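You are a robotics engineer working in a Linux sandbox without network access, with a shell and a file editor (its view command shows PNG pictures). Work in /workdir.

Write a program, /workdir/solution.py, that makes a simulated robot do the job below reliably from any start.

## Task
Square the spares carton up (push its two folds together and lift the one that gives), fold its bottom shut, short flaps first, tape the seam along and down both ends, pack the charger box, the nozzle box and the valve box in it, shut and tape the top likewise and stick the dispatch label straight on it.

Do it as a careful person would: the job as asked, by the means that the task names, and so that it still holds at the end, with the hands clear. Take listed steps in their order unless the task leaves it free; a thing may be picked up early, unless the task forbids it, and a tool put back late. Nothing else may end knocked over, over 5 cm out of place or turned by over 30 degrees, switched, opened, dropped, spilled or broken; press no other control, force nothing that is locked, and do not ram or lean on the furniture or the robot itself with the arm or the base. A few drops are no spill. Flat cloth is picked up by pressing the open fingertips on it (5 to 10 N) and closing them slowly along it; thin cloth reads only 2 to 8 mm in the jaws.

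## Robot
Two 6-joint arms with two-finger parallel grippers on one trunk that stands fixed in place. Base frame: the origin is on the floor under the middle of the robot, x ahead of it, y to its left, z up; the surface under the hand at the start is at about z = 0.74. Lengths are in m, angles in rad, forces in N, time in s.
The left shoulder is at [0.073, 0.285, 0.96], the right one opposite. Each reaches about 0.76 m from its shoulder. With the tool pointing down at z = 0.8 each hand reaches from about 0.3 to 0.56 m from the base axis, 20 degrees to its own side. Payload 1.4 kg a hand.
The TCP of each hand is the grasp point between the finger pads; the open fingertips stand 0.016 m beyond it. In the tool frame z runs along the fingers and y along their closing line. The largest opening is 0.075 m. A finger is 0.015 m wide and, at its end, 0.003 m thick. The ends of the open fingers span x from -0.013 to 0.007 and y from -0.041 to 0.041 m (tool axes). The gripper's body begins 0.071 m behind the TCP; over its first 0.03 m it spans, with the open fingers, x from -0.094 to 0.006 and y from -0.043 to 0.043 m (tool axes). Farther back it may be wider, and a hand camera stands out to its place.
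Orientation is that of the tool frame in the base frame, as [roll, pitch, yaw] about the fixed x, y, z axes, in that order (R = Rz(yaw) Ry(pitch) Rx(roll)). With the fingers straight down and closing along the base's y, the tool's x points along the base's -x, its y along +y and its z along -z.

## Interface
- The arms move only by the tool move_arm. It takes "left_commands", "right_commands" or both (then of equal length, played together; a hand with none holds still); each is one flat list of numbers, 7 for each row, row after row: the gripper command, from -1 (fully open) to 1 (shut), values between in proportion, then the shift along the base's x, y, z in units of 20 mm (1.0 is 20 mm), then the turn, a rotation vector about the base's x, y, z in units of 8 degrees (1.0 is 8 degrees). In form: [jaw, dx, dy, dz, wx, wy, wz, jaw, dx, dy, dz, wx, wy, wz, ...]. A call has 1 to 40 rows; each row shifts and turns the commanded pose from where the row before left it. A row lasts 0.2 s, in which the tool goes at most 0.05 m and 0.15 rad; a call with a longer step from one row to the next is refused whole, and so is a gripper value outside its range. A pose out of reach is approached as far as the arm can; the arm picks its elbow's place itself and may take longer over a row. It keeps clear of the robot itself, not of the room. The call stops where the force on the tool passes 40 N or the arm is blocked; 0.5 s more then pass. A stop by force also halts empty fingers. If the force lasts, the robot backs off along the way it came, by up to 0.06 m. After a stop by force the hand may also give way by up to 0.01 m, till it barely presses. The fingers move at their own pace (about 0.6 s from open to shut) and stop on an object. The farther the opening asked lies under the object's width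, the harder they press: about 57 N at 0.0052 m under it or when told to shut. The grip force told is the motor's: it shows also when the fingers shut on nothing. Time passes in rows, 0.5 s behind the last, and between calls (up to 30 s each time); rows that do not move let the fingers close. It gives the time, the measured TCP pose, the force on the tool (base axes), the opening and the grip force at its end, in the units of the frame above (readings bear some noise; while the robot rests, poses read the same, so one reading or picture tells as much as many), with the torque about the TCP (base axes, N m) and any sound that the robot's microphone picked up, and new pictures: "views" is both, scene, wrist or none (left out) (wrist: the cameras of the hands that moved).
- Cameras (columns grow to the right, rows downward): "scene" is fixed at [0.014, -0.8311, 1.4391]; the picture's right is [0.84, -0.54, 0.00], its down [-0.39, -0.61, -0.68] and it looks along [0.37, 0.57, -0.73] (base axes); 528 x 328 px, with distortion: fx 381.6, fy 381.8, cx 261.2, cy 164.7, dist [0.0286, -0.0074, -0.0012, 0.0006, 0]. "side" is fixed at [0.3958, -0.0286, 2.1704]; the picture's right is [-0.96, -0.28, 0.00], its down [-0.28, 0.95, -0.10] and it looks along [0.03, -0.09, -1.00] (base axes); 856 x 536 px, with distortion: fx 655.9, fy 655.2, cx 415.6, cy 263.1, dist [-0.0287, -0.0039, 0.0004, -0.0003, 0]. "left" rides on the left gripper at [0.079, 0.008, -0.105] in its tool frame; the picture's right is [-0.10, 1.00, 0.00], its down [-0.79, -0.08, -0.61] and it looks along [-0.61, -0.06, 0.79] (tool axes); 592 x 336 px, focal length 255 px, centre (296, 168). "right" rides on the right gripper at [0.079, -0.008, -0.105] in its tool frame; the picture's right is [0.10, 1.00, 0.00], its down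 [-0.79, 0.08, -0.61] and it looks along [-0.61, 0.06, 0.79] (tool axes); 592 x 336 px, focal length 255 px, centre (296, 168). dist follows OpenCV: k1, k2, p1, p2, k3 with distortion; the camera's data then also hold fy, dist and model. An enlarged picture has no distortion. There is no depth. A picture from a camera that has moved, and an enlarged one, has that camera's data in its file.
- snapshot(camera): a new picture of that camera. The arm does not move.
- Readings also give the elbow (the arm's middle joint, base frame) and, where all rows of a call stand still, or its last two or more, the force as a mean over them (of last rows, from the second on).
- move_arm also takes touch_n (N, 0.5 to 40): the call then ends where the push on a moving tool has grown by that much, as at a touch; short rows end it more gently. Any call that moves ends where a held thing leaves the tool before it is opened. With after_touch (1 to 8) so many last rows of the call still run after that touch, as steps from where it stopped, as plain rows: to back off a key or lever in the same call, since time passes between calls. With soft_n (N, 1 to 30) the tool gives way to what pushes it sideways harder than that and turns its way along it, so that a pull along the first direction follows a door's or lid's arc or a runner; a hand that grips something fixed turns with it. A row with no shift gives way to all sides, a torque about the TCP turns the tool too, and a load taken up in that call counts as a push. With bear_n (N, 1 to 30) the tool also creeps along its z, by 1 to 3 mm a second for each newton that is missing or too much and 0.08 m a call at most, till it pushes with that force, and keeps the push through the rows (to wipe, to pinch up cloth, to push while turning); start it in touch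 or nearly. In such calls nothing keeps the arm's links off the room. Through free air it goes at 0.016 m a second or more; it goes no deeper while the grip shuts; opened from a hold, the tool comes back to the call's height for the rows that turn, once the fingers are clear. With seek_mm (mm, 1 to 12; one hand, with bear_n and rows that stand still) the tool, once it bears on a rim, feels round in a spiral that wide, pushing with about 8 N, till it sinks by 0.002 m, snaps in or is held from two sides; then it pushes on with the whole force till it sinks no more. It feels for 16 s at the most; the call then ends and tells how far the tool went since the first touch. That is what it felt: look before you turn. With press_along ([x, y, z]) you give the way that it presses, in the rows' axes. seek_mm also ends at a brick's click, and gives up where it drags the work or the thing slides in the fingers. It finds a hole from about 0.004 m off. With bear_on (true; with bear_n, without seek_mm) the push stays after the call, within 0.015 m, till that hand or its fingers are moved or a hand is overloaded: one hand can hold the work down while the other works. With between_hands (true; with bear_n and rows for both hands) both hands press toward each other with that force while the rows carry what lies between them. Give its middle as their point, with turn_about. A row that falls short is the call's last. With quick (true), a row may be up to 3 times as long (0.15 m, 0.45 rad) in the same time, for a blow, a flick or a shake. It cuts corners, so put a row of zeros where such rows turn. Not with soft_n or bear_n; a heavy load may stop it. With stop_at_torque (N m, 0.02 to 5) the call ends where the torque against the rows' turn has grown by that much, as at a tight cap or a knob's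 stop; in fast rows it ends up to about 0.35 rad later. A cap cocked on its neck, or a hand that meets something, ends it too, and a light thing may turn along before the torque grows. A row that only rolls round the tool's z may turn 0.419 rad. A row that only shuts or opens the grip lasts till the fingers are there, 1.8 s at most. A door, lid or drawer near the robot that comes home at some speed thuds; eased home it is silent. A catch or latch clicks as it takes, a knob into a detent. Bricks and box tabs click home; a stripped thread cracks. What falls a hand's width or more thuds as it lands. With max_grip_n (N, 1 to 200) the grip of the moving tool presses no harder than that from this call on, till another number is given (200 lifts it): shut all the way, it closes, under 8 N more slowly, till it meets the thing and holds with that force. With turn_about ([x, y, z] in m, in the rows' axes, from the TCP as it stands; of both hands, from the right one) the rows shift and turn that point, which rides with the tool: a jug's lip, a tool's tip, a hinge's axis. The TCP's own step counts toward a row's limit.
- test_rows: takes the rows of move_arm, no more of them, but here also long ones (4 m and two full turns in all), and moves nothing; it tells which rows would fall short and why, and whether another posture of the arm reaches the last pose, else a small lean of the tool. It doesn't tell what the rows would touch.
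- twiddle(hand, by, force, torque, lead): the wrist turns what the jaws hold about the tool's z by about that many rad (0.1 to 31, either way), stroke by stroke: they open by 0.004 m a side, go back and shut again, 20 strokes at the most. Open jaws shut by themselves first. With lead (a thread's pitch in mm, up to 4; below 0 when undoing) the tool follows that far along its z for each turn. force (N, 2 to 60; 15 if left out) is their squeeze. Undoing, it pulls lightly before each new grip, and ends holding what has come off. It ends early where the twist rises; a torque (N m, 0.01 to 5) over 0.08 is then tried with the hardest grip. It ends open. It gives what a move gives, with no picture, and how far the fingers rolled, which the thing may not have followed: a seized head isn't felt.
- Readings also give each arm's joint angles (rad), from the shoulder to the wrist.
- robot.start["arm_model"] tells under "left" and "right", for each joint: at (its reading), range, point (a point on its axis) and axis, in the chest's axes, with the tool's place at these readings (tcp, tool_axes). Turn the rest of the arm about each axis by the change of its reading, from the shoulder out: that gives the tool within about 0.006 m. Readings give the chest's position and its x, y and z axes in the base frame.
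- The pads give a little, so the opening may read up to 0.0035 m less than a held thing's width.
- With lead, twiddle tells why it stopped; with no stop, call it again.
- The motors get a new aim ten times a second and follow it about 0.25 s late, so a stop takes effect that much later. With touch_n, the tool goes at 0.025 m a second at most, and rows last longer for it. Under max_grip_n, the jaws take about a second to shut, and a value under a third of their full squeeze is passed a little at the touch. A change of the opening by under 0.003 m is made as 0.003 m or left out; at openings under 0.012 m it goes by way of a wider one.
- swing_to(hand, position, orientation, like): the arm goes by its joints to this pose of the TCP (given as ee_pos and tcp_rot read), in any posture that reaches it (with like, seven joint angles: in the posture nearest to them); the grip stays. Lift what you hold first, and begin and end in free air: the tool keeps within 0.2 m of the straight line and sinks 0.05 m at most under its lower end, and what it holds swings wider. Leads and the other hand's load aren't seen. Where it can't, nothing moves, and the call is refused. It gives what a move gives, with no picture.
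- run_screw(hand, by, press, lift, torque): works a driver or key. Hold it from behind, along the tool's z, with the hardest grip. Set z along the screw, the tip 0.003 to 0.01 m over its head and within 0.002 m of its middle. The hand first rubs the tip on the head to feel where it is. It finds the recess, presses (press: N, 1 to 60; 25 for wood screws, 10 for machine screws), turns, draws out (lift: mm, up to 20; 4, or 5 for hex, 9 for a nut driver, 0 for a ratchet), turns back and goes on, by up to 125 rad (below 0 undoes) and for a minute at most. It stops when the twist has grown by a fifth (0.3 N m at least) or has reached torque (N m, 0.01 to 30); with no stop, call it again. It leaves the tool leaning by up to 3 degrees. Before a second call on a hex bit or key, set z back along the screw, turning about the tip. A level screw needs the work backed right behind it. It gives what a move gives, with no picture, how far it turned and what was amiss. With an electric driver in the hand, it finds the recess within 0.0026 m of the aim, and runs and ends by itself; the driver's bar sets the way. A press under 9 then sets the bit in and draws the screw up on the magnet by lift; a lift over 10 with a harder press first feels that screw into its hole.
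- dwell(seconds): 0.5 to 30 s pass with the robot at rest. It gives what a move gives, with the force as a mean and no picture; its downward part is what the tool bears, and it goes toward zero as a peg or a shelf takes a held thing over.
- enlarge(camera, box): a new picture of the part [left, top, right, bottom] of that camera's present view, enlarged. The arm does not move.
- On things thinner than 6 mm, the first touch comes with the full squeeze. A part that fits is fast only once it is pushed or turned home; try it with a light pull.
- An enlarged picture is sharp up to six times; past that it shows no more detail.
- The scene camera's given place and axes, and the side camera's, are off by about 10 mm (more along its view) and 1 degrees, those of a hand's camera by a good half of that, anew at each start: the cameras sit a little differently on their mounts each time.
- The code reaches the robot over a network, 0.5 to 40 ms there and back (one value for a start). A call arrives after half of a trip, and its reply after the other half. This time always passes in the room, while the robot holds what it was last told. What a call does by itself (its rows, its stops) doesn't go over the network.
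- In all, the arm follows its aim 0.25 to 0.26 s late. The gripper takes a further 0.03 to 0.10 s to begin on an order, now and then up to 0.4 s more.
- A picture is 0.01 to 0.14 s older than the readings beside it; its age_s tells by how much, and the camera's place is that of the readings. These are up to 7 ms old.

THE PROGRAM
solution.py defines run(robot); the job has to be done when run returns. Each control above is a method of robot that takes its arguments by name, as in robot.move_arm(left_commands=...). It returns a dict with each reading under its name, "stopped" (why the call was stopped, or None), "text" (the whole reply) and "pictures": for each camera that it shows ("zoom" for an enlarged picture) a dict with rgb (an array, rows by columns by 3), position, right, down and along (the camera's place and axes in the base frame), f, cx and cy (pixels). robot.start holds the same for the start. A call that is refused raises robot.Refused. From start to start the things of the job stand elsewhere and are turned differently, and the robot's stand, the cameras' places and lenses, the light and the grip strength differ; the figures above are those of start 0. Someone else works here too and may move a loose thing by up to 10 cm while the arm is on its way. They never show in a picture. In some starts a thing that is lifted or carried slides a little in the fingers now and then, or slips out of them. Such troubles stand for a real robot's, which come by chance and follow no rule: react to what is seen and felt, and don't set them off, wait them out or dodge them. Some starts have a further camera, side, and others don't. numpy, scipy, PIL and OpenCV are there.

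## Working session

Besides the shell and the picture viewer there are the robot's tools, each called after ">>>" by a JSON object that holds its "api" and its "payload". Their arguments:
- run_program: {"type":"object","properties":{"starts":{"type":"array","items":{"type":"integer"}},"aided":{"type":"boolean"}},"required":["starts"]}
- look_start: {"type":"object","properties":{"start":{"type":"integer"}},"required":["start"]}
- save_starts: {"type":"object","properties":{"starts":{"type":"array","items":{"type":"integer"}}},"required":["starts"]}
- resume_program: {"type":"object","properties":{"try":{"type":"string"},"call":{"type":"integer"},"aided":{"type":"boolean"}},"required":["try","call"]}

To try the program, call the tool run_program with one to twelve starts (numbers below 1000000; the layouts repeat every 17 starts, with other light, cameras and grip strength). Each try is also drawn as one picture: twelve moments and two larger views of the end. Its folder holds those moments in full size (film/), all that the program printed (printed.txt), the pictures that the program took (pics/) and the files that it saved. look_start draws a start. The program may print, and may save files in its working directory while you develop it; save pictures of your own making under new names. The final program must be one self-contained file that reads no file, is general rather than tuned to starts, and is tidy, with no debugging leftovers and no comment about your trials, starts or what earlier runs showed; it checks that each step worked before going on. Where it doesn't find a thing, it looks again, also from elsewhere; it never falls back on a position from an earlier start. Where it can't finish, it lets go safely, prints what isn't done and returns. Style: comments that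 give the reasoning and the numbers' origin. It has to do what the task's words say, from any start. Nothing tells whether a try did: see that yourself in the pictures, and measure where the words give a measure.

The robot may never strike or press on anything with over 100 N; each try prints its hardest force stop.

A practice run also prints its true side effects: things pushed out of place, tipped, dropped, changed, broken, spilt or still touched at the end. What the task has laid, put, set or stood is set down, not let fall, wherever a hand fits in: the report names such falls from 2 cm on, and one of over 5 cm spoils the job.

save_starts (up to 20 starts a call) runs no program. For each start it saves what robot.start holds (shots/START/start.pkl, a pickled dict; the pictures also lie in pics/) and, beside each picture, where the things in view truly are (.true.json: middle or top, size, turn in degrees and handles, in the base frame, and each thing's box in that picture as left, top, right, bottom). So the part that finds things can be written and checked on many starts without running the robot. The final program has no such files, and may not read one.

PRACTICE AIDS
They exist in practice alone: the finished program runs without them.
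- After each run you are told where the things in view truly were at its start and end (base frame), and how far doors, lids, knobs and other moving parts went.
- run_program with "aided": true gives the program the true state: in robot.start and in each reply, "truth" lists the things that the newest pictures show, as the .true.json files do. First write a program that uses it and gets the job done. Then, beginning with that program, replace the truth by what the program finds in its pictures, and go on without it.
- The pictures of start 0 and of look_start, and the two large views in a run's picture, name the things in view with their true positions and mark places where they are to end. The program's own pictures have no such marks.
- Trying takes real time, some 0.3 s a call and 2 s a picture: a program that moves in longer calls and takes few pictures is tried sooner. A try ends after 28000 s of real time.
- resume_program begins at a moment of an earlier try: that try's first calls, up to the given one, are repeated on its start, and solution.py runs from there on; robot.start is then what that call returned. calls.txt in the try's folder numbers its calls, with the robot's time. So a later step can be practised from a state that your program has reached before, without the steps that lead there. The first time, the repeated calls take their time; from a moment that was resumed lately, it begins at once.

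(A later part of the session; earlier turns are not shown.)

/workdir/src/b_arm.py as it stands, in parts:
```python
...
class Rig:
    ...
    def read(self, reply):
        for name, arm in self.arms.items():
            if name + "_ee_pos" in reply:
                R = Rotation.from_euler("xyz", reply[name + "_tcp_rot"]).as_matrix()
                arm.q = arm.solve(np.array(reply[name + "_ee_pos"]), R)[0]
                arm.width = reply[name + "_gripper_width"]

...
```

```bash
cd /workdir; for s in 085_start0 085_start7 085_start8 085_start4 085_start9; do echo == $s; python - $s <<'EOF'
import sys,re
L=open(f'/workdir/runs/{sys.argv[1]}/log.txt').read().split('\n')
idx=[i for i,l in enumerate(L) if 'plan right' in l]
idx=idx[:1] if 'start9' not in sys.argv[1] else idx[1:4:2]
for i in idx:
    for l in L[i:i+14]:
        if 'see_carton' in l or 'trouble' in l: break
        if 'glance' in l or 'pinch' in l: continue
        l=re.sub(r' t [^ ]+ [^ ]+ yaw \S+( tilt \d+)?','',l); l=re.sub(r' \d+s\]','',l); l=re.sub(r'\| l \[.*?\] \[.*?\]','',l)
        print(l[:110])
EOF
done; grep -n "HAND\b\|def hand_spheres\|def spheres" src/b_arm.py | head; sed -n 1,58p src/b_arm.py
```

```text
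== 085_start0
[161 plan right 90/11 90/6 65/0 0.229 |  |
[173  . | sh 80 b -1,27,-3.4,-12 | l miss[ 0 -2 -1] felt[0 0 1] r miss[-2  3 -1] felt[0 0 1]
[175  . | sh 83 b -1,34,-3.5,-12 | l miss[ 0 -2 -1] felt[0 0 1] r miss[-1  3  0] felt[0 1 0]
[177  . | sh 86 b -1,40,-3.5,-12 | l miss[ 0 -2 -1] felt[ 0 -1  1] r miss[-1  1  0] felt[-1  1 -1]
[179  . | sh 93 b -1,43,-3.6,-12 | l miss[ 1 -2 -1] felt[0 0 1] r miss[3 0 1] felt[-1  1 -2]
[181  . | sh 95 b -1,52,-3.8,-12 | l miss[ 1 -2 -1] felt[0 0 1] r miss[ 3 -1  1] felt[-1  1 -2]
[183  . | sh 95 b -1,57,-4.7,-12 | l miss[ 2 -2 -1] felt[0 0 1] r miss[ 9 -1  3] felt[-1  1 -5]
[187  . | sh 94 b -1,68,-4.4,-12 | l miss[ 1 -2 -1] felt[ 0 -1  1] r miss[18 -1  1] felt[-3  2 -8]
[189  . | sh 92 b -1,80,-3.1,-12 | l miss[-1 -2 -1] felt[0 1 1] r miss[16 -2  0] felt[-2  0 -9]
[191  . | sh 92 b -1,88,-2.9,-12 | l miss[-1 -2 -1] felt[0 2 1] r miss[17 -3 -1] felt[-1 -1 -8]
== 085_start7
[200 plan right 90/11 90/6 62/0 0.292 |  |
[212  . | sh 78 b 1,27,-3.4,-13 | l miss[ 0 -3  1] felt[0 0 1] r miss[-2  1 -1] felt[ 0  1 -1]
[214  . | sh 82 b 1,34,-3.5,-13 | l miss[ 0 -3  1] felt[0 0 1] r miss[ 0  1 -1] felt[ 0  1 -2]
[216  . | sh 86 b 1,40,-3.7,-13 | l miss[ 1 -3  0] felt[0 0 1] r miss[ 0  1 -1] felt[-1  2 -2]
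[218  . | sh 91 b 1,47,-4.1,-13 | l miss[ 1 -3  1] felt[0 0 1] r miss[3 3 1] felt[-1  1 -2]
[220  . | sh 95 b 1,54,-3.8,-13 | l miss[ 1 -3  1] felt[0 0 1] r miss[3 3 2] felt[-1  1 -3]
[222  . | sh 94 b 1,64,-4.3,-13 | l miss[ 2 -3  1] felt[0 0 1] r miss[6 4 1] felt[-1  0 -4]
[224  . | sh 93 b 1,73,-3.7,-13 | l miss[ 1 -3  1] felt[0 1 1] r miss[9 4 2] felt[-1  0 -4]
[226  . | sh 92 b 1,81,-3.2,-13 | l miss[ 0 -4  0] felt[0 1 1] r miss[11  3  4] felt[-1  0 -6]
[230  . | sh 90 b 1,84,-2.6,-13 | l miss[-1 -4  0] felt[0 2 1] r miss[20 -8  9] felt[ -1   2 -15]
== 085_start8
[184 plan right 90/11 90/6 66/0 -90/6 0.347 |  |
[196  . | sh 80 b 1,27,-2.5,-12 | l miss[ 1 -2  0] felt[0 1 1] r miss[-2  4  0] felt[0 0 1]
[198  . | sh 82 b 1,33,-2.6,-12 | l miss[ 2 -3  0] felt[0 0 1] r miss[-1  2  0] felt[0 1 1]
[200  . | sh 88 b 1,38,-2.8,-12 | l miss[ 2 -2  0] felt[0 0 1] r miss[-1  3  0] felt[0 1 0]
[202  . | sh 91 b 1,43,-2.9,-12 | l miss[ 2 -2  0] felt[0 0 1] r miss[ 1 -1 -1] felt[0 1 0]
[204  . | sh 96 b 1,47,-3.4,-12 | l miss[ 2 -2  0] felt[0 1 1] r miss[6 0 2] felt[-1  1 -3]
[206  . | sh 95 b 1,54,-4.1,-12 | l miss[ 2 -2  0] felt[0 0 1] r miss[11  0  4] felt[-2  1 -5]
[209  . | sh 93 b 1,69,-2.7,-12 | l miss[ 1 -3 -1] felt[0 1 2] r miss[16  1  0] felt[-2  1 -4]
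[211  . | sh 92 b 1,80,-2.2,-12 | l miss[-1 -4 -1] felt[0 2 2] r miss[16  2 -1] felt[-2  0 -5]
[213  . | sh 92 b 1,87,-2.1,-12 | l miss[-1 -4 -1] felt[0 2 1] r miss[16  1 -2] felt[-2 -1 -5]
== 085_start4
[150 plan right 90/6 68/0 -180/7 143/9 0.33 |  |
[162  . | sh 83 b -0,30,-2.6,-6.1 | l miss[-1 -2 -3] felt[0 0 1] r miss[-1  1 -1] felt[0 1 0]
[164  . | sh 84 b -0,37,-2.8,-6.1 | l miss[-1 -3 -2] felt[0 0 1] r miss[-1  1 -2] felt[-1  1  0]
[166  . | sh 86 b -0,43,-2.9,-6.1 | l miss[-1 -3 -2] felt[ 0 -1  1] r miss[-2  2 -2] felt[ 0  1 -2]
[168  . | sh 88 b -0,48,-3.1,-6.1 | l miss[-1 -3 -3] felt[0 0 1] r miss[-2  0  0] felt[ 0  1 -2]
[170  . | sh 89 b -0,54,-4.8,-6.1 | l miss[ 1 -2 -3] felt[0 0 1] r miss[2 1 1] felt[-1  1 -3]
[172  . | sh 91 b -0,62,-4.8,-6.1 | l miss[ 1 -2 -3] felt[0 0 1] r miss[2 2 1] felt[-1  1 -4]
[174  . | sh 92 b -0,69,-4.8,-6.1 | l miss[ 1 -2 -3] felt[0 1 1] r miss[3 1 1] felt[-1  1 -4]
[176  . | sh 92 b -0,80,-4.7,-6.1 | l miss[ 1 -2 -3] felt[0 1 1] r miss[1 4 0] felt[ 0 -1 -4]
[178  . | sh 92 b -0,81,-4.7,-6.1 | l miss[ 1 -2 -3] felt[-1  1  1] r miss[2 4 6] felt[ 1 -1 -7]
== 085_start9
[280 plan right 90/11 90/6 58/0 0.185 |  |
[292  . | sh 87 b -0,26,-2.1,-1.2 | l miss[ 2 -9  5] felt[0 2 2] r miss[-2  4 -1] felt[0 0 1]
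[294  . | sh 87 b -0,33,-2.1,-1.2 | l miss[ 2 -9  6] felt[0 1 2] r miss[-2  2 -1] felt[-1  1  0]
[296  . | sh 91 b -0,38,-2.1,-1.2 | l miss[ 2 -9  6] felt[0 1 2] r miss[-1  1 -1] felt[-1  1  0]
[298  . | sh 97 b -0,39,-3.0,-1.2 | l miss[ 3 -8  6] felt[0 1 2] r miss[6 0 1] felt[-1  1 -1]
[300  . | sh 97 b -0,46,-4.4,-1.2 | l miss[ 5 -7  6] felt[0 1 2] r miss[ 9 -4  1] felt[-2  2 -3]
[304  . | sh 97 b -0,47,-4.5,-1.2 | l miss[ 5 -7  6] felt[1 0 2] r miss[ 24 -12   2] felt[-4  5 -8]
[308  . | sh 97 b -0,47,-4.6,-1.2 | l miss[ 5 -8  6] felt[0 1 2] r miss[ 37 -19   3] felt[-4  5 -9]
[312  . | sh 97 b -0,48,-4.6,-1.2 | l miss[ 4 -7  5] felt[-1  2  2] r miss[ 51 -29   2] felt[-5  5 -8]
[433 plan right 90/18 90/11 90/6 53/0 -89/6 0.442 |  |
[445  . | sh 87 b -0,26,-2.2,-1.2 | l miss[ 4 -9  5] felt[-1  2  3] r miss[-2  4 -1] felt[-1  0  1]
[447  . | sh 87 b -0,32,-2.2,-1.2 | l miss[ 4 -9  5] felt[-1  2  3] r miss[3 5 4] felt[-1  0 -2]
[449  . | sh 89 b -0,40,-2.2,-1.2 | l miss[ 5 -9  5] felt[0 2 3] r miss[-3  2 -3] felt[-1  1 -1]
[451  . | sh 95 b -0,43,-2.3,-1.2 | l miss[ 5 -9  5] felt[-1  2  3] r miss[3 0 1] felt[-1  1 -1]
[454  . | sh 96 b -0,48,-3.4,-1.2 | l miss[ 5 -9  5] felt[0 1 3] r miss[ 9 -2  1] felt[-2  2 -3]
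[456  . | sh 95 b -0,56,-3.9,-1.2 | l miss[ 5 -9  5] felt[0 1 3] r miss[11 -3  3] felt[-2  2 -5]
[458  . | sh 93 b -0,71,-4.1,-1.2 | l miss[ 5 -9  5] felt[0 2 3] r miss[13 -1 -2] felt[-3  1 -6]
[460  . | sh 92 b -0,83,-3.4,-1.2 | l miss[  3 -10   5] felt[-1  3  3] r miss[15 -2 -3] felt[-2  0 -6]
[462  . | sh 92 b -0,95,-3.4,-1.2 | l miss[  3 -10   5] felt[-1  4  3] r miss[17 -3 -7] felt[-2  0 -4]
8:MOUNT, SHOULDER, UPPER, FORE, WRIST, HAND = vec(0.06, 0.3, 0.96), 0.02, 0.264, vec(0.245, 0, 0.06), 0.074, vec(0.1663, 0, -0.044)
23:def hand_spheres(opening):
114:        return knuckle + R6 @ HAND, R6 @ TOOL_AXES, places, axes
119:        knuckle = p - R @ TOOL_AXES.T @ HAND - self.mount
174:    def spheres(self, q=None, opening=None, laden=True):

# ---------------------------------------------------------------------------------------------
# The arms
# ---------------------------------------------------------------------------------------------

# Joint ranges and link lengths as robot.start["arm_model"] gives them (its third joint is a dummy).
RANGE = np.array([[-2.583, 3.019], [-1.535, 2.059], [0.035, 3.054], [-1.535, 1.535], [0.035, 3.106], [-2.059, 2.059]])
MOUNT, SHOULDER, UPPER, FORE, WRIST, HAND = vec(0.06, 0.3, 0.96), 0.02, 0.264, vec(0.245, 0, 0.06), 0.074, vec(0.1663, 0, -0.044)
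TOOL_AXES = np.column_stack([-Z, Y, X])
TIP = 0.016                     # the fingertips stand this far beyond the TCP
OPEN = 0.075
MARGIN = 0.03                   # free moves keep this far from everything; the tool strays by half as much
# Each joint acts as a spring with dry friction: it gives way by torque / STIFFNESS, and stops short of its aim by LAG (rad)
# and by GEAR_LOSS of the weight that it bears. All follow from commanded against measured angles.
LAG, GEAR_LOSS = vec(0.006, 0.007, 0.008, 0.014, 0.012, 0.013), 0.16
STIFFNESS = vec(80, 80, 80, 10, 10, 10)
STRAIN = 0.085                  # a tool that stays 0.1 m behind its command counts as blocked
# Spread of what the readings do not show: the arm's mounting (shift, tilt), the zeros of its
# joints, and its camera's mounting (shift, tilt). These 18 numbers are found anew at each start.
ERROR_SPREAD = np.repeat([0.007, 0.02, 0.03, 0.03, 0.005, 0.01], 3)


def hand_spheres(opening):
    """The hand in tool axes: two wedge-shaped fingers, the body, and the camera on its stalk."""
    rows = []
    for s in (1, -1):
        y = s * opening / 2
        rows += [beads((-0.003, y + s * 0.002, 0.010), (-0.004, y + s * 0.011, -0.06), 0.008, 0.013, 6),
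                 beads((-0.02, y + s * 0.005, -0.005), (-0.078, y + s * 0.011, -0.065), 0.007, 0.013, 5),
                 beads((-0.025, y + s * 0.008, -0.035), (-0.04, y + s * 0.011, -0.06), 0.012, 0.016, 2)]
    rows += [beads((x, -0.04, -0.088), (x, 0.04, -0.088), 0.021, 0.021, 3) for x in (-0.075, -0.044, -0.012)]
    rows += [beads((-0.044, 0, -0.12), (-0.044, 0, -0.166), 0.038, 0.04, 3),
             beads((0.01, 0, -0.112), (0.06, 0, -0.112), 0.01, 0.01, 4), [[0.087, 0, -0.112, 0.026]]]
    return np.vstack(rows)


class Way:
    """A waypoint: the TCP's true pose, the jaws' opening (None keeps it) and the force to push with."""

    def __init__(self, p, R, jaw=None, push=(0, 0, 0)):
        self.p, self.R, self.jaw, self.push = np.asarray(p, float), R, jaw, np.asarray(push, float)

    def shifted(self, by, jaw=None):
        return Way(self.p + by, self.R, self.jaw if jaw is None else jaw)

    def back(self, distance, jaw=None):
        return self.shifted(-self.R[:, 2] * distance, jaw)


def tip_at(point, R, jaw=None, push=(0, 0, 0)):
    return Way(point - R[:, 2] * TIP, R, jaw, push)


def pointing(toward, tilt, roll=0):
    """Tool axes with the fingers tilted from straight down toward a bearing. At roll 0 the camera is on the low side."""
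    return frame(heading(toward) * sin(tilt) - Z * cos(tilt), -heading(toward) * cos(tilt) - Z * sin(tilt)) @ turn(Z, roll)
```

```bash
cd /workdir; sed -n 1,135p src/e_look.py
```

```text
# ---------------------------------------------------------------------------------------------
# Keeping track of the bench
# ---------------------------------------------------------------------------------------------

PARKED = vec(-0.3, -1.0, 2.2, 1.3, 1.57, 0)     # drawn back over its own mount, out of the fixed cameras' way
BODY = [Block((-0.04, 0, 1.1), np.eye(3), (0.16, 0.16, 0.9)), Block((0.055, 0, 0.87), np.eye(3), (0.23, 0.91, 0.05))]   # pole and plate
# Till the bench has been seen, the arms stay above anything low on it, and off its far part where tall things stand.
UNSEEN = [Block((0.5, 0, TABLE), np.eye(3), (0.6, 2, 0.2)), Block((0.9, 0, 0.8), np.eye(3), (0.72, 2, 0.6))]
NEAR_SPREAD = dict(x=0.02, y=0.02, yaw=8)
LOOSE = ("gun", *BOXES)


class Bench:
    """The robot, its cameras, and where everything is believed to be."""

    def __init__(self, robot):
        self.rig = Rig(robot)
        self.arms = self.rig.arms
        pictures = robot.start["pictures"]
        self.errors = {name: self.arms[name].error if name in HANDS else np.zeros(6) for name in pictures}
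        self.gains = {name: np.ones(3) for name in pictures}        # these take out each camera's colour cast
        self.first = {name: View(name, picture, self) for name, picture in pictures.items()}
        self.things, self.unseen, self.table_edges = {}, UNSEEN, None
        self.packed, self.taped = [], 0     # the boxes in the carton, and how many seams are taped
        self.taken = None                   # what a hand has taken up: its name, the hand, where it lay, and the pick
        self.maybe = []                     # other values that the carton may have, should the present step go wrong
        self.hidden = {}                    # which flaps did not show at the last look, and so kept their values
        self.whim = 0.0                     # chance costs in the plans, so that a step is not tried again in just the same way
        self.gun_home = self.gun_left = None
        self.label = None                   # the left hand's grasp on the label while it has it
        self.stuck, self.rubbed = 0, False  # on which side of the seam the label lies, and whether it is rubbed down

    def other(self, hand):
        return self.arms[HANDS[hand == "left"]]

    def blocks(self, *without):
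        return BODY + self.unseen + [b for name, values in self.things.items() if name not in without for b in obstacle(name, values)]

    def travel(self, hand, goal, *without, **options):
        self.rig.travel(hand, goal, self.blocks(*without), **options)

    def park(self, *hands):
        for hand in hands:
            if norm(self.arms[hand].aim - PARKED) > 0.1:
                self.travel(hand, PARKED)

    def room(self, points, *without):
        """The least gap from each set of points to the things on the bench."""
        spheres = np.concatenate([points, 0 * points[..., :1]], -1)
        return np.min([block.gap(spheres).min(-1) for block in self.blocks(*without)], axis=0)

    def on_table(self, points):
        """How far inside the table's edges each point lies."""
        return -(points[..., :2] @ self.table_edges[:, :2].T + self.table_edges[:, 2]).max(-1)

    def eases(self, hand, ways, *without, touched=(), beside=None):
        """How well a hand can take each of these waypoints: 1 with 0.3 rad and 15 mm to spare, below 0 not at all.
        Its fingertips may touch the blocks in touched; the other hand takes the waypoints in beside meanwhile, or else is parked."""
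        arm, other = self.arms[hand], self.other(hand)
        q, spare = map(np.array, zip(*map(arm.joints, ways)))
        strain = vec(*[norm(arm.give(posture) @ way.push) if way.push.any() else 0 for posture, way in zip(q, ways)])
        ease = np.minimum(arm.ease(q, spare) / 0.3, 1 - (strain - 0.7 * STRAIN) / STRAIN * 1.5)
        if ease.max() < -0.3:
            return ease - 3
        gap = self.rig.clearance(hand, q, self.blocks(*without), ways[0].jaw, touched)
        between = sphere_gap(arm.bulk(ways), other.bulk(beside)) if beside else sphere_gap(arm.spheres(q, ways[0].jaw), other.spheres(PARKED, OPEN, False))
        gap = np.minimum(gap, between - 0.015)        # both arms stray
        return np.minimum(np.minimum(ease, gap / 0.015), 1) - 3 * (ease < -0.3)

    def comfort(self, *arguments, **options):
        return self.eases(*arguments, **options).min()

    @staticmethod
    def require(ease, what):
        """The arms are modelled about 10 mm too fat, so a plan is only refused beyond that."""
        if ease < -0.7:
            raise Trouble("there is no room to " + what)

    def plan_turns(self, hand, path, options, cartons, beside=None):
        """Tool axes for each waypoint of path(axes), from the options [(cost, axes)], so that the hand has room beside
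        the carton (as it is at each waypoint) and turns little. Gives them, and the least ease on the way."""
        costs, axes = map(np.array, zip(*options))
        paths = [path([R] * len(cartons)) for R in axes]
        turns = np.arccos(np.clip((np.einsum("aij,bij->ab", axes, axes) - 1) / 2, -1, 1))
        total, eases, before = np.zeros(len(axes)), [], []
        for i, carton in enumerate(cartons):
            eases.append(self.eases(hand, [p[i] for p in paths], "carton", touched=carton.blocks(), beside=beside and beside[i] and [beside[i]]))
            through = total + 0.5 * turns + 3 * turns ** 2
            before.append(through.argmin(1))
            total = through.min(1) + costs + (1 - eases[-1]) ** 2
        chosen = [total.argmin()]
        for links in before[:0:-1]:
            chosen.insert(0, links[chosen[0]])
        return axes[chosen], min(ease[i] for ease, i in zip(eases, chosen))

    def choose(self, score, options, steady=False):
        """Of the options (each with its cost first), the one that scores best after its cost, and its score."""
        best, best_score, best_net = None, -np.inf, -np.inf
        whims = self.rig.random.random(len(options)) * (0 if steady else self.whim)
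        for cost, *option in sorted([(cost + whim, *rest) for whim, (cost, *rest) in zip(whims, options)], key=lambda o: o[0]):
            if 1 - cost <= best_net:
                break
            value = score(*option)
            if value - cost > best_net:
                best, best_score, best_net = option, value, value - cost
        return best, best_score

    def snap(self, hand):
        """A picture from a hand's camera. It is older than its readings, so the arm has to be at rest."""
        for _ in range(3):
            before = self.arms[hand].q
            picture = self.rig.call("snapshot", camera=hand)["pictures"][hand]
            if np.abs(self.arms[hand].q - before).max() < 0.002:
                break
            self.rig.call("dwell", seconds=0.5)
        return View(hand, picture, self)

    def zooms(self, point, radius):
        """Enlarged pictures round a point, from each fixed camera that has it in view."""
        views = []
        for name, view in self.first.items():
            uv = view.project(point)
            if name not in HANDS and ((uv > 0) & (uv < view.size)).all():
                half = min(view.f * radius / norm(point - view.place) / view.size[1], 0.5) * view.size
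                uv = np.clip(uv, half, view.size - half)
                reply = self.rig.call("enlarge", camera=name, box=[int(v) for v in (*(uv - half), *(uv + half))])
                views.append(View(name, reply["pictures"]["zoom"], self))
        return views

    def vantages(self, hand, target, distances, heights=(45, 60, 78)):
        """Free postures in which the hand's camera has the target in the upper part of its picture, above the fingers."""
        arm, camera = self.arms[hand], self.first[hand]
        postures = []
        for distance in distances:
```

```bash
cd /workdir; sed -n '/def standing/,$p' src/f_square.py; dev/G 085_start0 603 668 230
```

```text
    def standing(self, carton):
        """The carton as it should stand: at the work spot, as nearly as the other things allow."""
        x, y = self.spot()
        goals = [(abs(dx) * 4 + abs(dy) * 4 + abs(twist) / 50, carton.but(x=x + dx, y=y + dy, yaw=WORK_YAW + twist, lying=False))
                 for dx in (-0.02, 0, 0.02, 0.04) for dy in (-0.06, -0.03, 0) for twist in (-10, 0)]
        return self.choose(lambda goal: min(1, self.room(goal.points(), "carton") / 0.03), goals, steady=True)[0][0]

    def plan_rearing(self, carton):
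        """The place to stand the tube at and the grip that suit it best, and how well they do."""
        goal = self.standing(carton)
        grips = [(abs(along + 0.04) * 3 + abs(slant - 58) / 100 + lead / 100, along, slant, lead)
                 for along in (-0.01, -0.04, -0.07) for slant in (45, 58, 70, 80) for lead in (12, 25, 38)]
        grip, ease = self.choose(lambda *grip: self.comfort("left", self.rearing(carton, goal, *grip), "carton"), grips)
        return ease, goal, grip

    def stand_up(self):
        """Stand the open tube on its far end."""
        self.bring(-80, lambda carton: self.plan_rearing(carton)[0], 0.05)
        rig, left = self.rig, self.arms["left"]
        ease, goal, grip = self.plan_rearing(self.carton)
        self.note("plan", np.array(grip), ease, goal.centre)
        self.park("right")
        self.travel("left", self.rearing(self.carton, goal, *grip)[0])
        self.glance("carton", "left")
        ways = self.rearing(self.carton, goal, *grip)
        self.maybe = [self.carton.values, goal.values, dict(self.carton.values, x=goal.values["x"], y=goal.values["y"], yaw=goal.yaw)]
        rig.move(speed=0.06, left=ways[:3])
        rig.grip("left", 0)
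        if not left.holds():
            raise Trouble("the flap was missed")
        rig.move(speed=0.08, swivel=23, left=ways[3:-3])
        self.note("up", left.width)
        rig.move(speed=0.05, left=ways[-3:])
        self.things["carton"] = goal.values
        rig.grip("left", 0.045)
        rig.move(speed=0.08, left=left.here().back(0.06).shifted(Z * 0.02))
        self.see_carton()
603 is_taped carton 90 90 near 90 far 90 x 0.384 y -0.256 yaw -71 shear 90 (0.78 668) | sh 90 b 92,90,90,90 t 1.0,0,2.7,- 0.285,-0.285,0.876 yaw -71
603 tape 5 5 5 4 5 5 5 5 5 5 5 5 5 5 6 6 6 6 6 6 6 7 7 3 3 3 6 5 6 
603 DONE seal 0 
603 swing left -20.0 46.0 1.0 [0.45 -0.23 0.828] -74 1 
603 swing right 140.0 38.0 0.572 [0.45 -0.23 0.828] -74 1 
609 glance carton 90 90 near 90 far 90 x 0.383 y -0.256 yaw -71 shear 90 (0.66 272) | sh 90 b 92,90,90,90 t 1.0,0,2.7,- 0.285,-0.285,0.876 yaw -71
611   0.283 | sh 90 b 92,90,90,90 t 1.0,0,2.7,- 0.285,-0.285,0.876 yaw -71 
614   0.246 | sh 90 b 91,90,90,90 t 1.0,0,1.4,- 0.288,-0.288,0.876 yaw -70 | l [1 -6 8] [2 -6 0] r [2 1 1] [-3 6 0]
616   0.246 | sh 90 b 90,90,90,90 t 1.0,0,1.4,- 0.428,-0.239,0.958 yaw -72 tilt 176 | l [5 -7 3] [2 -5 2] r [3 0 4] [-2 6 1]
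618   0.247 | sh 90 b 90,90,90,90 t 1.0,0,1.4,- 0.422,-0.235,0.918 yaw -73 tilt 179 | l [0 -3 2] [2 -6 0] r [-2 3 5] [-2 6 -1]
625 see_carton carton x 0.438 y -0.234 yaw -73 shear 90 lying 1 sealed 1 (0.74 327) | sh 90 b 90,90,90,90 t 1.0,0,1.4,- 0.422,-0.235,0.915 yaw -72 tilt 180
625 DONE lay_down 1 
626 plan [-0.07 58 38 ] 1.0 [0.4 -0.26 0.792] | sh 90 b 90,90,90,90 t 1.0,0,1.4,- 0.422,-0.235,0.915 yaw -72 tilt 180 
631 glance carton x 0.438 y -0.236 yaw -73 shear 90 lying 1 sealed 1 (0.67 197) | sh 90 b 90,-,90,90 t 1.0,0,1.4,1.2 0.422,-0.235,0.915 yaw -72 tilt 180
633 trouble: the flap was ed ['work:2733', 'attempt:2717', 'stand_up:1669']
646 see_carton carton x 0.437 y -0.235 yaw -73 shear 90 lying 1 sealed 1 (0.76 308) | sh 90 b 90,90,90,90 t 1.0,0,-0,1.2 0.422,-0.235,0.915 yaw -72 tilt 180
652 refresh charger box x 0.313 y -0.053 yaw -94 (0.70 145) | cha 17,1,0(0.70 145)
652 refresh nozzle box x 0.316 y 0.221 yaw -81 (0.55 67) | noz 20,2,-1(0.55 67)
652 refresh valve box x 0.320 y 0.094 yaw -83 (0.61 95) | val 19,1,-1(0.61 95)
658 refresh gun x 0.390 y -0.684 yaw 18 (0.52 117) | gun 17,3,0(0.52 117)
658 RECOVERED
659 plan [-0.07 58 38 ] 1.0 [0.4 -0.26 0.792] | sh 90 b 90,90,-,- t 1.0,0,-0,- 0.422,-0.235,0.915 yaw -72 tilt 180 
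665 glance carton x 0.437 y -0.236 yaw -73 shear 90 lying 1 sealed 1 (0.67 192) | sh 90 b 90,-,90,90 t 1.0,0,-0,1.2 0.422,-0.235,0.915 yaw -72 tilt 180
667 trouble: the flap was ed ['work:2733', 'attempt:2717', 'stand_up:1669']
```

```bash
cd /workdir; sed -n '/def rearing/,/def standing/p' src/f_square.py; grep -n "def holds" -A4 src/b_arm.py; grep -n "def grip" -A14 src/b_arm.py; sed -n '631,634p' runs/085_start0/calls.txt | cut -c1-300; ls runs/085_start0 | head -30 | tr '\n' ' '; dev/P 085_start0 627 647
```

```text
    def rearing(carton, goal, along, slant, lead):
        """The left hand's waypoints for taking the tube by its upper flap and rolling it onto its far end at goal:
        two that bring the open fingers round the flap, and those from the grip to the set-down.

        The fingers lie slanted on the flap, so that the roll is mostly one of the wrist. To keep the hand above the
        robot's plate, the flap is first bent up by lead degrees. Past 45 degrees the tube's foot would dig into the table
        if it were dragged, so the tube is carried clear, sagging on the crease, then set down and tipped upright."""
        tool = frame(vec(sin(slant), 0, -cos(slant)), -vec(cos(slant), 0, sin(slant)))
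        foot = -vec(0, WIDTH / 2 + BOARD, carton.foot)
        first, last = (c.centre + c.axes @ foot for c in (carton, goal))
        sag = 9 + lead / 4

        def way(angle, lift, bend, jaw=0):
            share = min(angle / 75, 1)
            hinge, out, _ = carton.flap("far", -bend)
            grip = (hinge + out * (FLAP - 0.019) + carton.u * along - first) @ carton.axes
            level = turn(Z, carton.yaw + share * wrap(goal.yaw - carton.yaw))
            return Way(first + share * (last - first) + Z * lift + level @ turn(X, 90 - angle) @ grip, level @ turn(X, 90 - angle - bend) @ tool, jaw)

        around = Way(way(0, 0, 0).p, way(0, 0, lead).R, 0.05)
        return [around.shifted(0.04 * turn(carton.u, -lead / 2) @ -carton.w), around, way(0, 0, lead, 0.03)] \
            + [way(angle, 0.035 * min(angle / 45, 1), np.interp(angle, (0, 50), (lead, sag))) for angle in range(15, 76, 10)] \
            + [way(75, 0, sag), way(83, 0, sag / 2), way(90, 0, 0)]

    def standing(self, carton):
96:    def holds(self):
97-        return self.width > self.jaw + 0.0012
98-
99-    def chain(self, q):
100-        """TCP, tool axes, and the joints' places and axes as the readings have them; q may be a stack.
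341:    def grip(self, name, opening, force=200):
342-        """Work the jaws of a hand that stands still; gives the opening reached."""
343-        arm = self.arms[name]
344-        self.play({name: [(arm.aim, opening, arm.push)] * 4}, max_grip_n=force)
345-        return arm.width
346-
347-    def trim(self, *names):
348-        """Take out what friction has left of the error, before fine work near this pose."""
349-        for name in names:
350-            arm = self.arms[name]
351-            short = arm.aim - arm.q
352-            # A joint that has to go back must first cross its friction band.
353-            back = (np.abs(short) > 0.004) & (short * arm.drift < 0)
354-            arm.drift[back] = np.sign(short[back])
355-            arm.bias += short * np.where(back, 0.5, 1)
631 900.2 s enlarge
632 902.8 s move_arm
633 904.4 s move_arm
634 906.4 s dwell
calls.txt film film.png fit_124c.pkl fit_130c.pkl fit_143c.pkl fit_148c.pkl fit_161c.pkl fit_168c.pkl fit_199c.pkl fit_206c.pkl fit_246c.pkl fit_253c.pkl fit_292c.pkl fit_298c.pkl fit_298n.pkl fit_298v.pkl fit_304g.pkl fit_312c.pkl fit_350c.pkl fit_357c.pkl fit_395c.pkl fit_400c.pkl fit_413c.pkl fit_417c.pkl fit_430c.pkl fit_436c.pkl fit_462c.pkl fit_469g.pkl fit_473g.pkl [(629, '677_left.png'), (630, '678_zoom.png'), (631, '679_zoom.png'), (642, '690_left.png'), (644, '692_right.png'), (645, '693_zoom.png'), (646, '694_zoom.png')]
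```

View /workdir/pics/a.png

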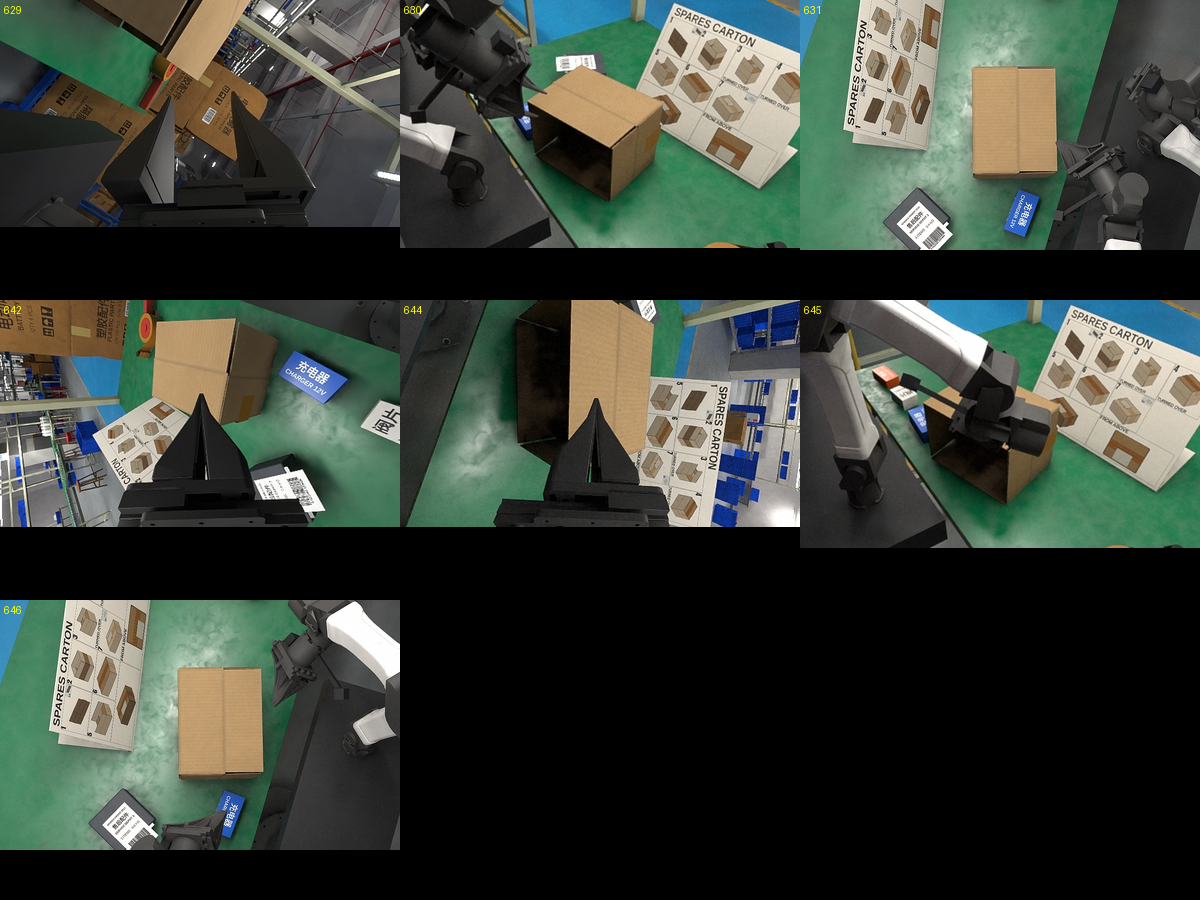

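```bash
cd /workdir; dev/J 085_start0 left 629 635 | cut -c1-250; cat dev/R; sed -n 1,200p dev/h.py | grep -n "def " 
```

```text
632 move q  126   49  182  -36  195  -89 |c-q    0    0   -5   21   15    5 |a-q    6   21   11   -9   28   18 | ---+-- b    0    0    0    0    0    0 |    0    0    0
633 grip q  126   49  182  -35  195  -89 |c-q    0    1   -4   15   16    8 |a-q    6   22   11  -15   28   21 | ---+-- b    0    0    0    0    0    0 |    0    0    0
635 move q  125   47  181  -34  192  -90 |c-q    0   -1   -6   15   14    0 |a-q    6   20    9  -15   26   13 | ---+-- b    0    0    0    0    0    0 |    0    0    0
#!/bin/bash
# R STATE 'python body' : writes a dev solution.py that restores STATE (or begins, with -)
if [ "$1" = - ]; then init='b,d=begin(robot)'; else init="b,d=restore(robot,'$1.pkl')"; fi
cat > /workdir/solution.py <<F
import sys; sys.path.insert(0,'/workdir/dev')
from h import *
def run(robot):
    try: $init
    except Trouble: return
    def body():
$(echo "$2" | sed 's/^/        /')
    try: body()
    except Trouble: d.log('FAILED'); dump(b)
    except Exception: d.log(traceback.format_exc()[-900:])
F
14:def things(r): return {t['name'].replace('spares carton','c'):t for t in r.get('truth') or []}
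18:    def __init__(s,robot,n=0):
20:    def log(s,*a): print(f'[{s.n} {s.t:.0f}s]',*a,file=s.f); s.f.flush()
21:    def __getattr__(s,name):
22:        def call(**k):
30:def dump(b,name=None):
35:def old(b):
42:def restore(robot,name):
46:def begin(robot):
57:def call(r,control,**k):
65:def cstr(T,fresh=None):
74:def note(b,*a,truth=True):
81:def vstr(f): return ' '.join('%s %s'%(k,('%.3f' if k in'xy' else '%.0f')%v) for k,v in f.items() if isinstance(v,(int,float)) and v)+' (%.2f %d)'%(getattr(f,'support',0),getattr(f,'count',0))
83:def refit(b,name,views,*a,**k):
92:def compare(b,T,only=None):
100:def steps(b,d,*names):
106:def why(b,hand,ways,*without,touched=(),beside=None):
119:def tinit(s,*a):
126:def move(r,speed=.1,swivel=35,rate=20,wait=0,**ways):
134:def note_gun(b,f,views,hand):
141:def note_crash(b,e):
145:def attempt(b,step,*a):
150:def peek(b,tag):
157:def posture(a,way):
165:def whole(robot,state=None,limit=4):
170:    def take_stock(s):
174:    def survey(s): sv(s); d.log(compare(s,d.T),np.round(s.spot(),3),np.round(list(s.gains.values()),2)[:,::2].ravel())
```

```bash
cd /workdir; sed -n 150,164p dev/h.py; dev/R 085_start0/state_625 '
rig,left=b.rig,b.arms["left"]
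ease,goal,grip=b.plan_rearing(b.carton)
b.park("right")
b.travel("left",b.rearing(b.carton,goal,*grip)[0])
b.glance("carton","left")
ways=b.rearing(b.carton,goal,*grip)
for i in (0,1,2):
    rig.move(speed=0.06,left=ways[i],wait=.3)
    b.note("at",i,left.miss(),left.width)
    b.snap("left"); b.zooms(left.tip(),0.08)
rig.grip("left",0)
b.note("grip",left.width*1000,left.jaw)
b.snap("left"); b.zooms(left.tip(),0.08)
'
```

```text
def peek(b,tag):
    d=b.rig.robot
    if INRUN:
        v=b.first['side' if 'side' in b.first else 'scene']; b.zooms(b.carton.top+Z*.02,.13); t=d.T.get('dispatch label') or {}
        d.log(tag,t.get('centre'),t.get('yaw'),t.get('tilt'),t.get('foot_top_z'),cstr(d.T,d.fresh)[-42:],*[np.round(a.miss()*1e3) for a in b.arms.values()])
Bench.peek=peek
_post=Arm.posture; BENT=[0]
def posture(a,way):
    q=_post(a,way); t=np.degrees(norm(rotvec(a.true(q)[1]@way.R.T)))
    if t>BENT[0]+2.5 and DEV:
        BENT[0]=t; DEV[-1].log('bent',a.name,round(t),'J%d'%(np.argmin(np.minimum(q-RANGE[:,0],RANGE[:,1]-q)-vec(0,0,0,0,.1,0))+1),[f.name for f in traceback.extract_stack()[:-1] if 'job_src' in f.filename][-3:-1])
    if t<.5 and a.name==getattr(Arm,'last',None): BENT[0]=0
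    if t>=.5: Arm.last=a.name
    return q
Arm.posture=posture
```

>>> {"api": "resume_program", "payload": {"try": "085_start0", "call": 625, "aided": true}}

```text
start 0: the program ran to its end; ended at 906 s after 25 calls; force stops 0; side effects: none; picture: runs/086_start0/film.png
truly, at the start (base frame, m): spares carton middle [0.322, -0.272, 0.742], turned -80.0 degrees; charger box middle [0.295, -0.054, 0.76], turned 86.0 degrees; spares carton inside top [0.278, -0.28, 0.828], turned -80.0 degrees; nozzle box middle [0.295, 0.219, 0.756], turned 100.0 degrees; valve box middle [0.3, 0.092, 0.758], turned -172.0 degrees; dispatch label middle [0.508, 0.052, 0.815], turned -117.0 degrees; spares carton left wall middle [0.316, -0.238, 0.749], turned to 2.0 degrees (shut 90.0, open 0.0); spares carton left bottom flap middle [0.227, -0.253, 0.749], turned to 0.0 degrees (shut 90.0, open 0.0); spares carton front bottom flap middle [0.23, -0.289, 0.742], turned to 0.0 degrees (shut 90.0, open 0.0); spares carton left top flap middle [0.405, -0.222, 0.749], turned to 0.0 degrees (shut 90.0, open 0.0); spares carton front top flap middle [0.415, -0.256, 0.742], turned to 0.0 degrees (shut 90.0, open 0.0); spares carton back wall middle [0.351, -0.44, 0.752], turned to 178.0 degrees (shut 90.0, open 0.0); spares carton back bottom flap middle [0.259, -0.456, 0.752], turned to 0.0 degrees (shut 90.0, open 0.0); spares carton back top flap middle [0.444, -0.424, 0.752], turned to 0.0 degrees (shut 90.0, open 0.0); spares carton right wall middle [0.357, -0.475, 0.745], turned to 2.0 degrees (shut 90.0, open 0.0); spares carton right bottom flap middle [0.269, -0.49, 0.745], turned to -0.0 degrees (shut 90.0, open 0.0)
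truly, at the end (base frame, m): spares carton middle [0.419, -0.236, 0.915], turned -72.0 degrees; charger box middle [0.295, -0.054, 0.76], turned 86.0 degrees; nozzle box middle [0.295, 0.219, 0.756], turned 100.0 degrees; valve box middle [0.3, 0.092, 0.758], turned -172.0 degrees; dispatch label middle [0.508, 0.052, 0.815], turned -117.0 degrees; spares carton front top flap middle [0.329, -0.264, 0.916], turned to -0.2 degrees (shut 90.0, open 0.0); spares carton left top flap middle [0.296, -0.148, 0.828], turned to 1.0 degrees (shut 90.0, open 0.0); spares carton left wall middle [0.381, -0.12, 0.828], turned to 89.9 degrees (shut 90.0, open 0.0); spares carton front bottom flap middle [0.467, -0.22, 0.872], turned to 90.2 degrees (shut 90.0, open 0.0); spares carton left bottom flap middle [0.439, -0.146, 0.829], turned to 90.0 degrees (shut 90.0, open 0.0); spares carton right top flap middle [0.371, -0.379, 0.829], turned to 0.3 degrees (shut 90.0, open 0.0); spares carton back top flap middle [0.33, -0.264, 0.743], turned to 1.2 degrees (shut 90.0, open 0.0); spares carton back bottom flap middle [0.467, -0.22, 0.785], turned to 90.3 degrees (shut 90.0, open 0.0); spares carton right bottom flap middle [0.487, -0.296, 0.829], turned to 90.0 degrees (shut 90.0, open 0.0); spares carton right wall middle [0.456, -0.352, 0.828], turned to 89.9 degrees (shut 90.0, open 0.0); spares carton back wall middle [0.419, -0.236, 0.742], turned to 90.1 degrees (shut 90.0, open 0.0)
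truly, parts that move: spares carton left wall turns from 90 (shut) to 0 (open) degrees: 2 at the start, 2 to 135 on the way, 89.9 at the end; spares carton left bottom flap turns from 90 (shut) to 0 (open) degrees: 0 at the start, -1.4 to 156.6 on the way, 90 at the end; spares carton front bottom flap turns from 90 (shut) to 0 (open) degrees: 0 at the start, -4.8 to 90.3 on the way, 90.2 at the end; spares carton left top flap turns from 90 (shut) to 0 (open) degrees: 0 at the start, 0 to 1.4 on the way, 1 at the end; spares carton front top flap turns from 90 (shut) to 0 (open) degrees: 0 at the start, -3.1 to 4.6 on the way, -0.2 at the end; spares carton back wall turns from 90 (shut) to 0 (open) degrees: 178 at the start, 45 to 178 on the way, 90.1 at the end; spares carton back bottom flap turns from 90 (shut) to 0 (open) degrees: 0 at the start, -28.3 to 90.3 on the way, 90.3 at the end; spares carton back top flap turns from 90 (shut) to 0 (open) degrees: 0 at the start, -0.4 to 4.3 on the way, 1.2 at the end
```

```bash
cd /workdir; dev/G 086_start0 625 660 200; dev/P 086_start0 632 660 | cut -c1-400
```

```text
630 glance carton x 0.438 y -0.236 yaw -73 shear 90 lying 1 sealed 1 (0.65 189) | sh 90 b 90,-,90,90 t 1.0,0,1.4,1.2 0.422,-0.235,0.915 yaw -72 tilt 180
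632 at 0 [-0 -0.002 0.012] 0.05 | sh 90 b 90,-,90,90 t 1.0,0,1.4,1.2 0.422,-0.235,0.915 yaw -72 tilt 180 
637 at 1 [-0 -0.005 0.017] 0.05 | sh 90 b 90,90,90,90 t 1.0,0,1.2,1.2 0.423,-0.235,0.916 yaw -72 tilt 180 
642 at 2 [0.001 -0.003 0.012] 0.029 | sh 90 b 90,90,90,90 t 1.0,0,-0,1.2 0.419,-0.236,0.915 yaw -72 tilt 180 
647 grip 0.0 0 | sh 90 b 90,90,90,90 t 1.0,0,-0,1.2 0.419,-0.236,0.915 yaw -72 tilt 180 
[(632, '681_side.png'), (633, '682_left.png'), (635, '684_zoom.png'), (638, '687_left.png'), (640, '689_zoom.png'), (643, '692_left.png'), (645, '694_zoom.png'), (648, '697_left.png'), (650, '699_zoom.png')]
```

View /workdir/pics/a.png

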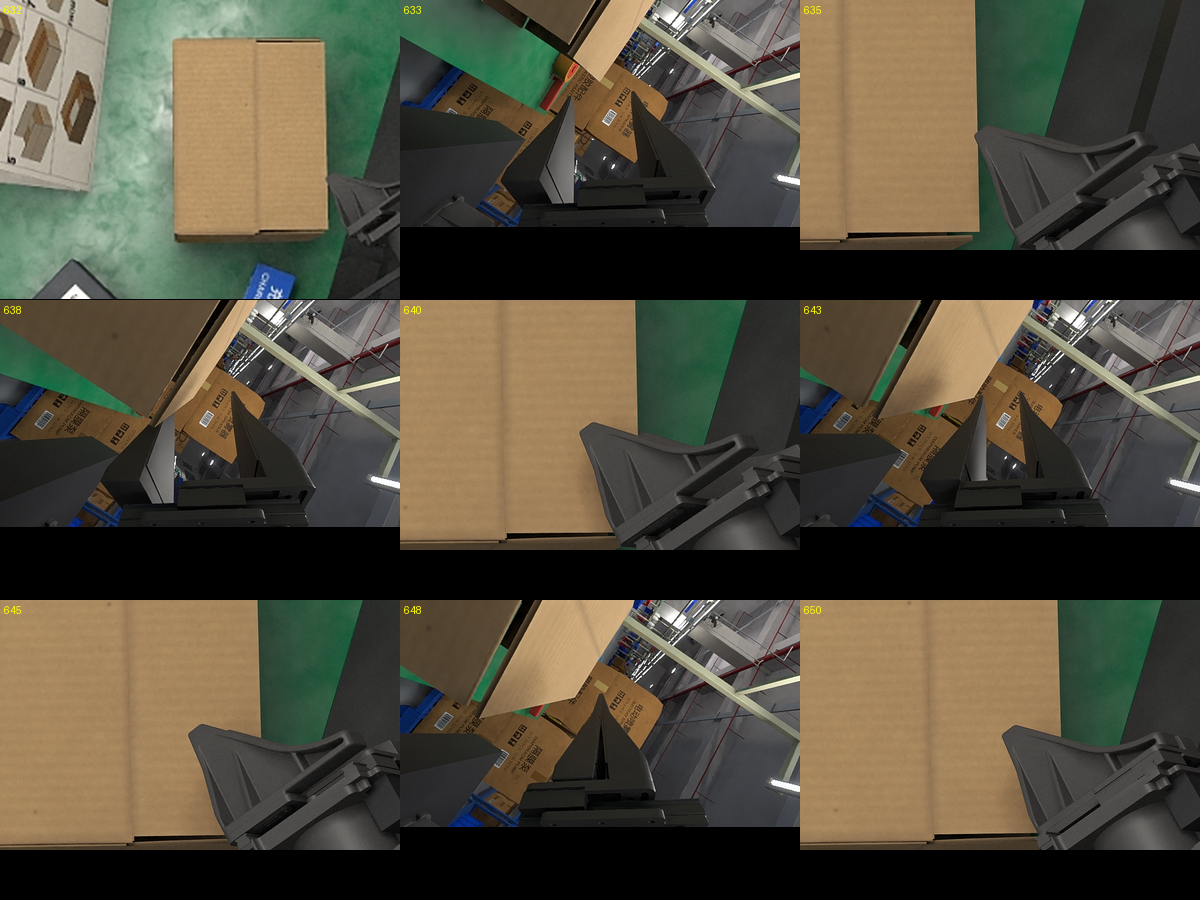

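```bash
cd /workdir; dev/J 086_start0 left 626 647 | cut -c1-250; sed -n '/^class Arm/,/^class Rig/p' src/b_arm.py | sed -n '38,125p'
```

```text
        return knuckle + R6 @ HAND, R6 @ TOOL_AXES, places, axes

    def solve(self, p, R):
        """Inverse of chain (elbow up): the joint angles, and how much reach is to spare."""
        s, fore = self.side, norm(FORE)
        knuckle = p - R @ TOOL_AXES.T @ HAND - self.mount
        pan = np.arctan2(knuckle[1], knuckle[0])
        R6 = spin(Z, -pan) @ R @ TOOL_AXES.T
        pitch = (np.arctan2(-R6[2, 0], R6[0, 0]) + 2) % (2 * np.pi) - 2
        yaw = np.arcsin(np.clip(R6[1, 0], -1, 1))
        rest = spin(Z, -yaw) @ spin(Y, -pitch) @ R6
        out, up = norm(knuckle[:2]) - SHOULDER - WRIST * np.cos(pitch), knuckle[2] + WRIST * np.sin(pitch)
        span = np.hypot(out, up)
        bend = np.arccos(np.clip((span ** 2 - UPPER ** 2 - fore ** 2) / (2 * UPPER * fore), -1, 1))
        q2 = np.arctan2(out, up) - np.arctan2(fore * np.sin(bend), UPPER + fore * np.cos(bend))
        q3 = bend + np.arctan2(FORE[2], FORE[0])
        q = vec(s * pan, q2, q3, pitch - q2 - q3 + np.pi / 2, np.pi / 2 - s * yaw, s * np.arctan2(rest[2, 1], rest[1, 1]))
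        return q, UPPER + fore - span

    def true(self, q=None, error=None):
        """Where the TCP, the tool axes and the joints truly are at these readings."""
        e = self.error if error is None else error
        p, R, places, _ = self.chain((self.q if q is None else q) + e[6:12])
        tilt, origin = matrix(e[3:6]), self.mount + e[:3]
        return origin + (p - self.mount) @ tilt.T, tilt @ R, origin + (places - self.mount) @ tilt.T

    def joints(self, way):
        """The readings at which the TCP is truly at way, and the reach to spare."""
        tilt = matrix(self.error[3:6])
        q, spare = self.solve(self.mount + (way.p - self.mount - self.error[:3]) @ tilt, tilt.T @ way.R)
        return q - self.error[6:12], spare

    def posture(self, way):
        """The readings for a waypoint. Where a joint would come to its end, the tool turns about its pushing point instead."""
        def solved(turned):
            R = matrix(turned) @ way.R
            return self.joints(Way(way.p + (way.R - R) @ self.point, R))

        turned, keep = np.zeros(3), vec(0.02, 0.02, 0.02, 0.03, 0.13, 0.03)
        for _ in range(5):
            q, spare = solved(turned)
            beyond = q - np.clip(q, RANGE[:, 0] + keep, RANGE[:, 1] - keep)
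            if np.abs(beyond).max() < 0.003:
                break
            slopes = np.column_stack([solved(turned + 0.01 * axis)[0] - q for axis in (X, Y, Z)]) / 0.01
            turned -= np.linalg.lstsq(slopes[beyond != 0], beyond[beyond != 0], rcond=0.1)[0]
        if spare < -0.015 or norm(turned) > 0.4 or np.abs(beyond).max() > 0.05:
            raise Trouble(f"the {self.name} arm cannot reach {np.round(way.p, 2)}")
        return q

    def ease(self, q, spare=1.0):
        """How far (rad) a posture is from the joints' ends; below 0 it cannot be taken.
        Near its ends the fifth joint folds the hand against the wrist, so it keeps 0.25 more."""
        margin = np.minimum(q - RANGE[:, 0], RANGE[:, 1] - q) - vec(0, 0, 0, 0, 0.25, 0)
        return np.minimum(margin.min(-1), 10 * spare)

    def here(self, jaw=None, push=(0, 0, 0)):
        """The pose that the hand was last sent to."""
        return Way(*self.true(self.aim)[:2], jaw, push)

    def spheres(self, q=None, opening=None, laden=True):
        """The arm as spheres: 15 from the shoulder to the wrist, then the hand and what it holds."""
        p, R, places = self.true(q)
        hand = np.vstack([hand_spheres(self.width if opening is None else opening), self.cargo[:None if laden else 0]])
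        mix = np.vstack([np.linspace(np.eye(8)[i], np.eye(8)[j], n) for i, j, n in ((1, 2, 5), (6, 3, 7), (4, 7, 3))])
        radii = np.r_[np.linspace(0.055, 0.05, 5), [0.042] * 9, 0.05, hand[:, 3]]
        centres = np.concatenate([mix @ places, p[..., None, :] + hand[:, :3] @ np.swapaxes(R, -1, -2)], -2)
        return np.concatenate([centres, np.broadcast_to(radii[:, None], centres.shape[:-1] + (1,))], -1)

    def bulk(self, ways):
        """Spheres for each waypoint: of the arm as it stands, and of the posture that is commanded to make it push.
        The robot keeps the commanded postures of its arms apart."""
        q = np.array([self.joints(way)[0] for way in ways])
        pushing = q + [self.levers(posture, self.point) @ way.push / STIFFNESS for posture, way in zip(q, ways)]
        return np.concatenate([self.spheres(q, ways[0].jaw), self.spheres(pushing, ways[0].jaw, False)], -2)

    def levers(self, q, point):
        """Joint torques per newton (6 x 3) for a force at this point of the tool."""
        p, R, places, axes = self.chain(q)
        return np.cross(axes, p + R @ point - places[:6])

    def give(self, q):
        """How far the pushing point gives way for each newton (3 x 3)."""
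        levers = self.levers(q, self.point)
        return levers.T @ (levers / STIFFNESS[:, None])

    def bearable(self, push):
        """The push, cut down to what the soft joints can keep up."""
```

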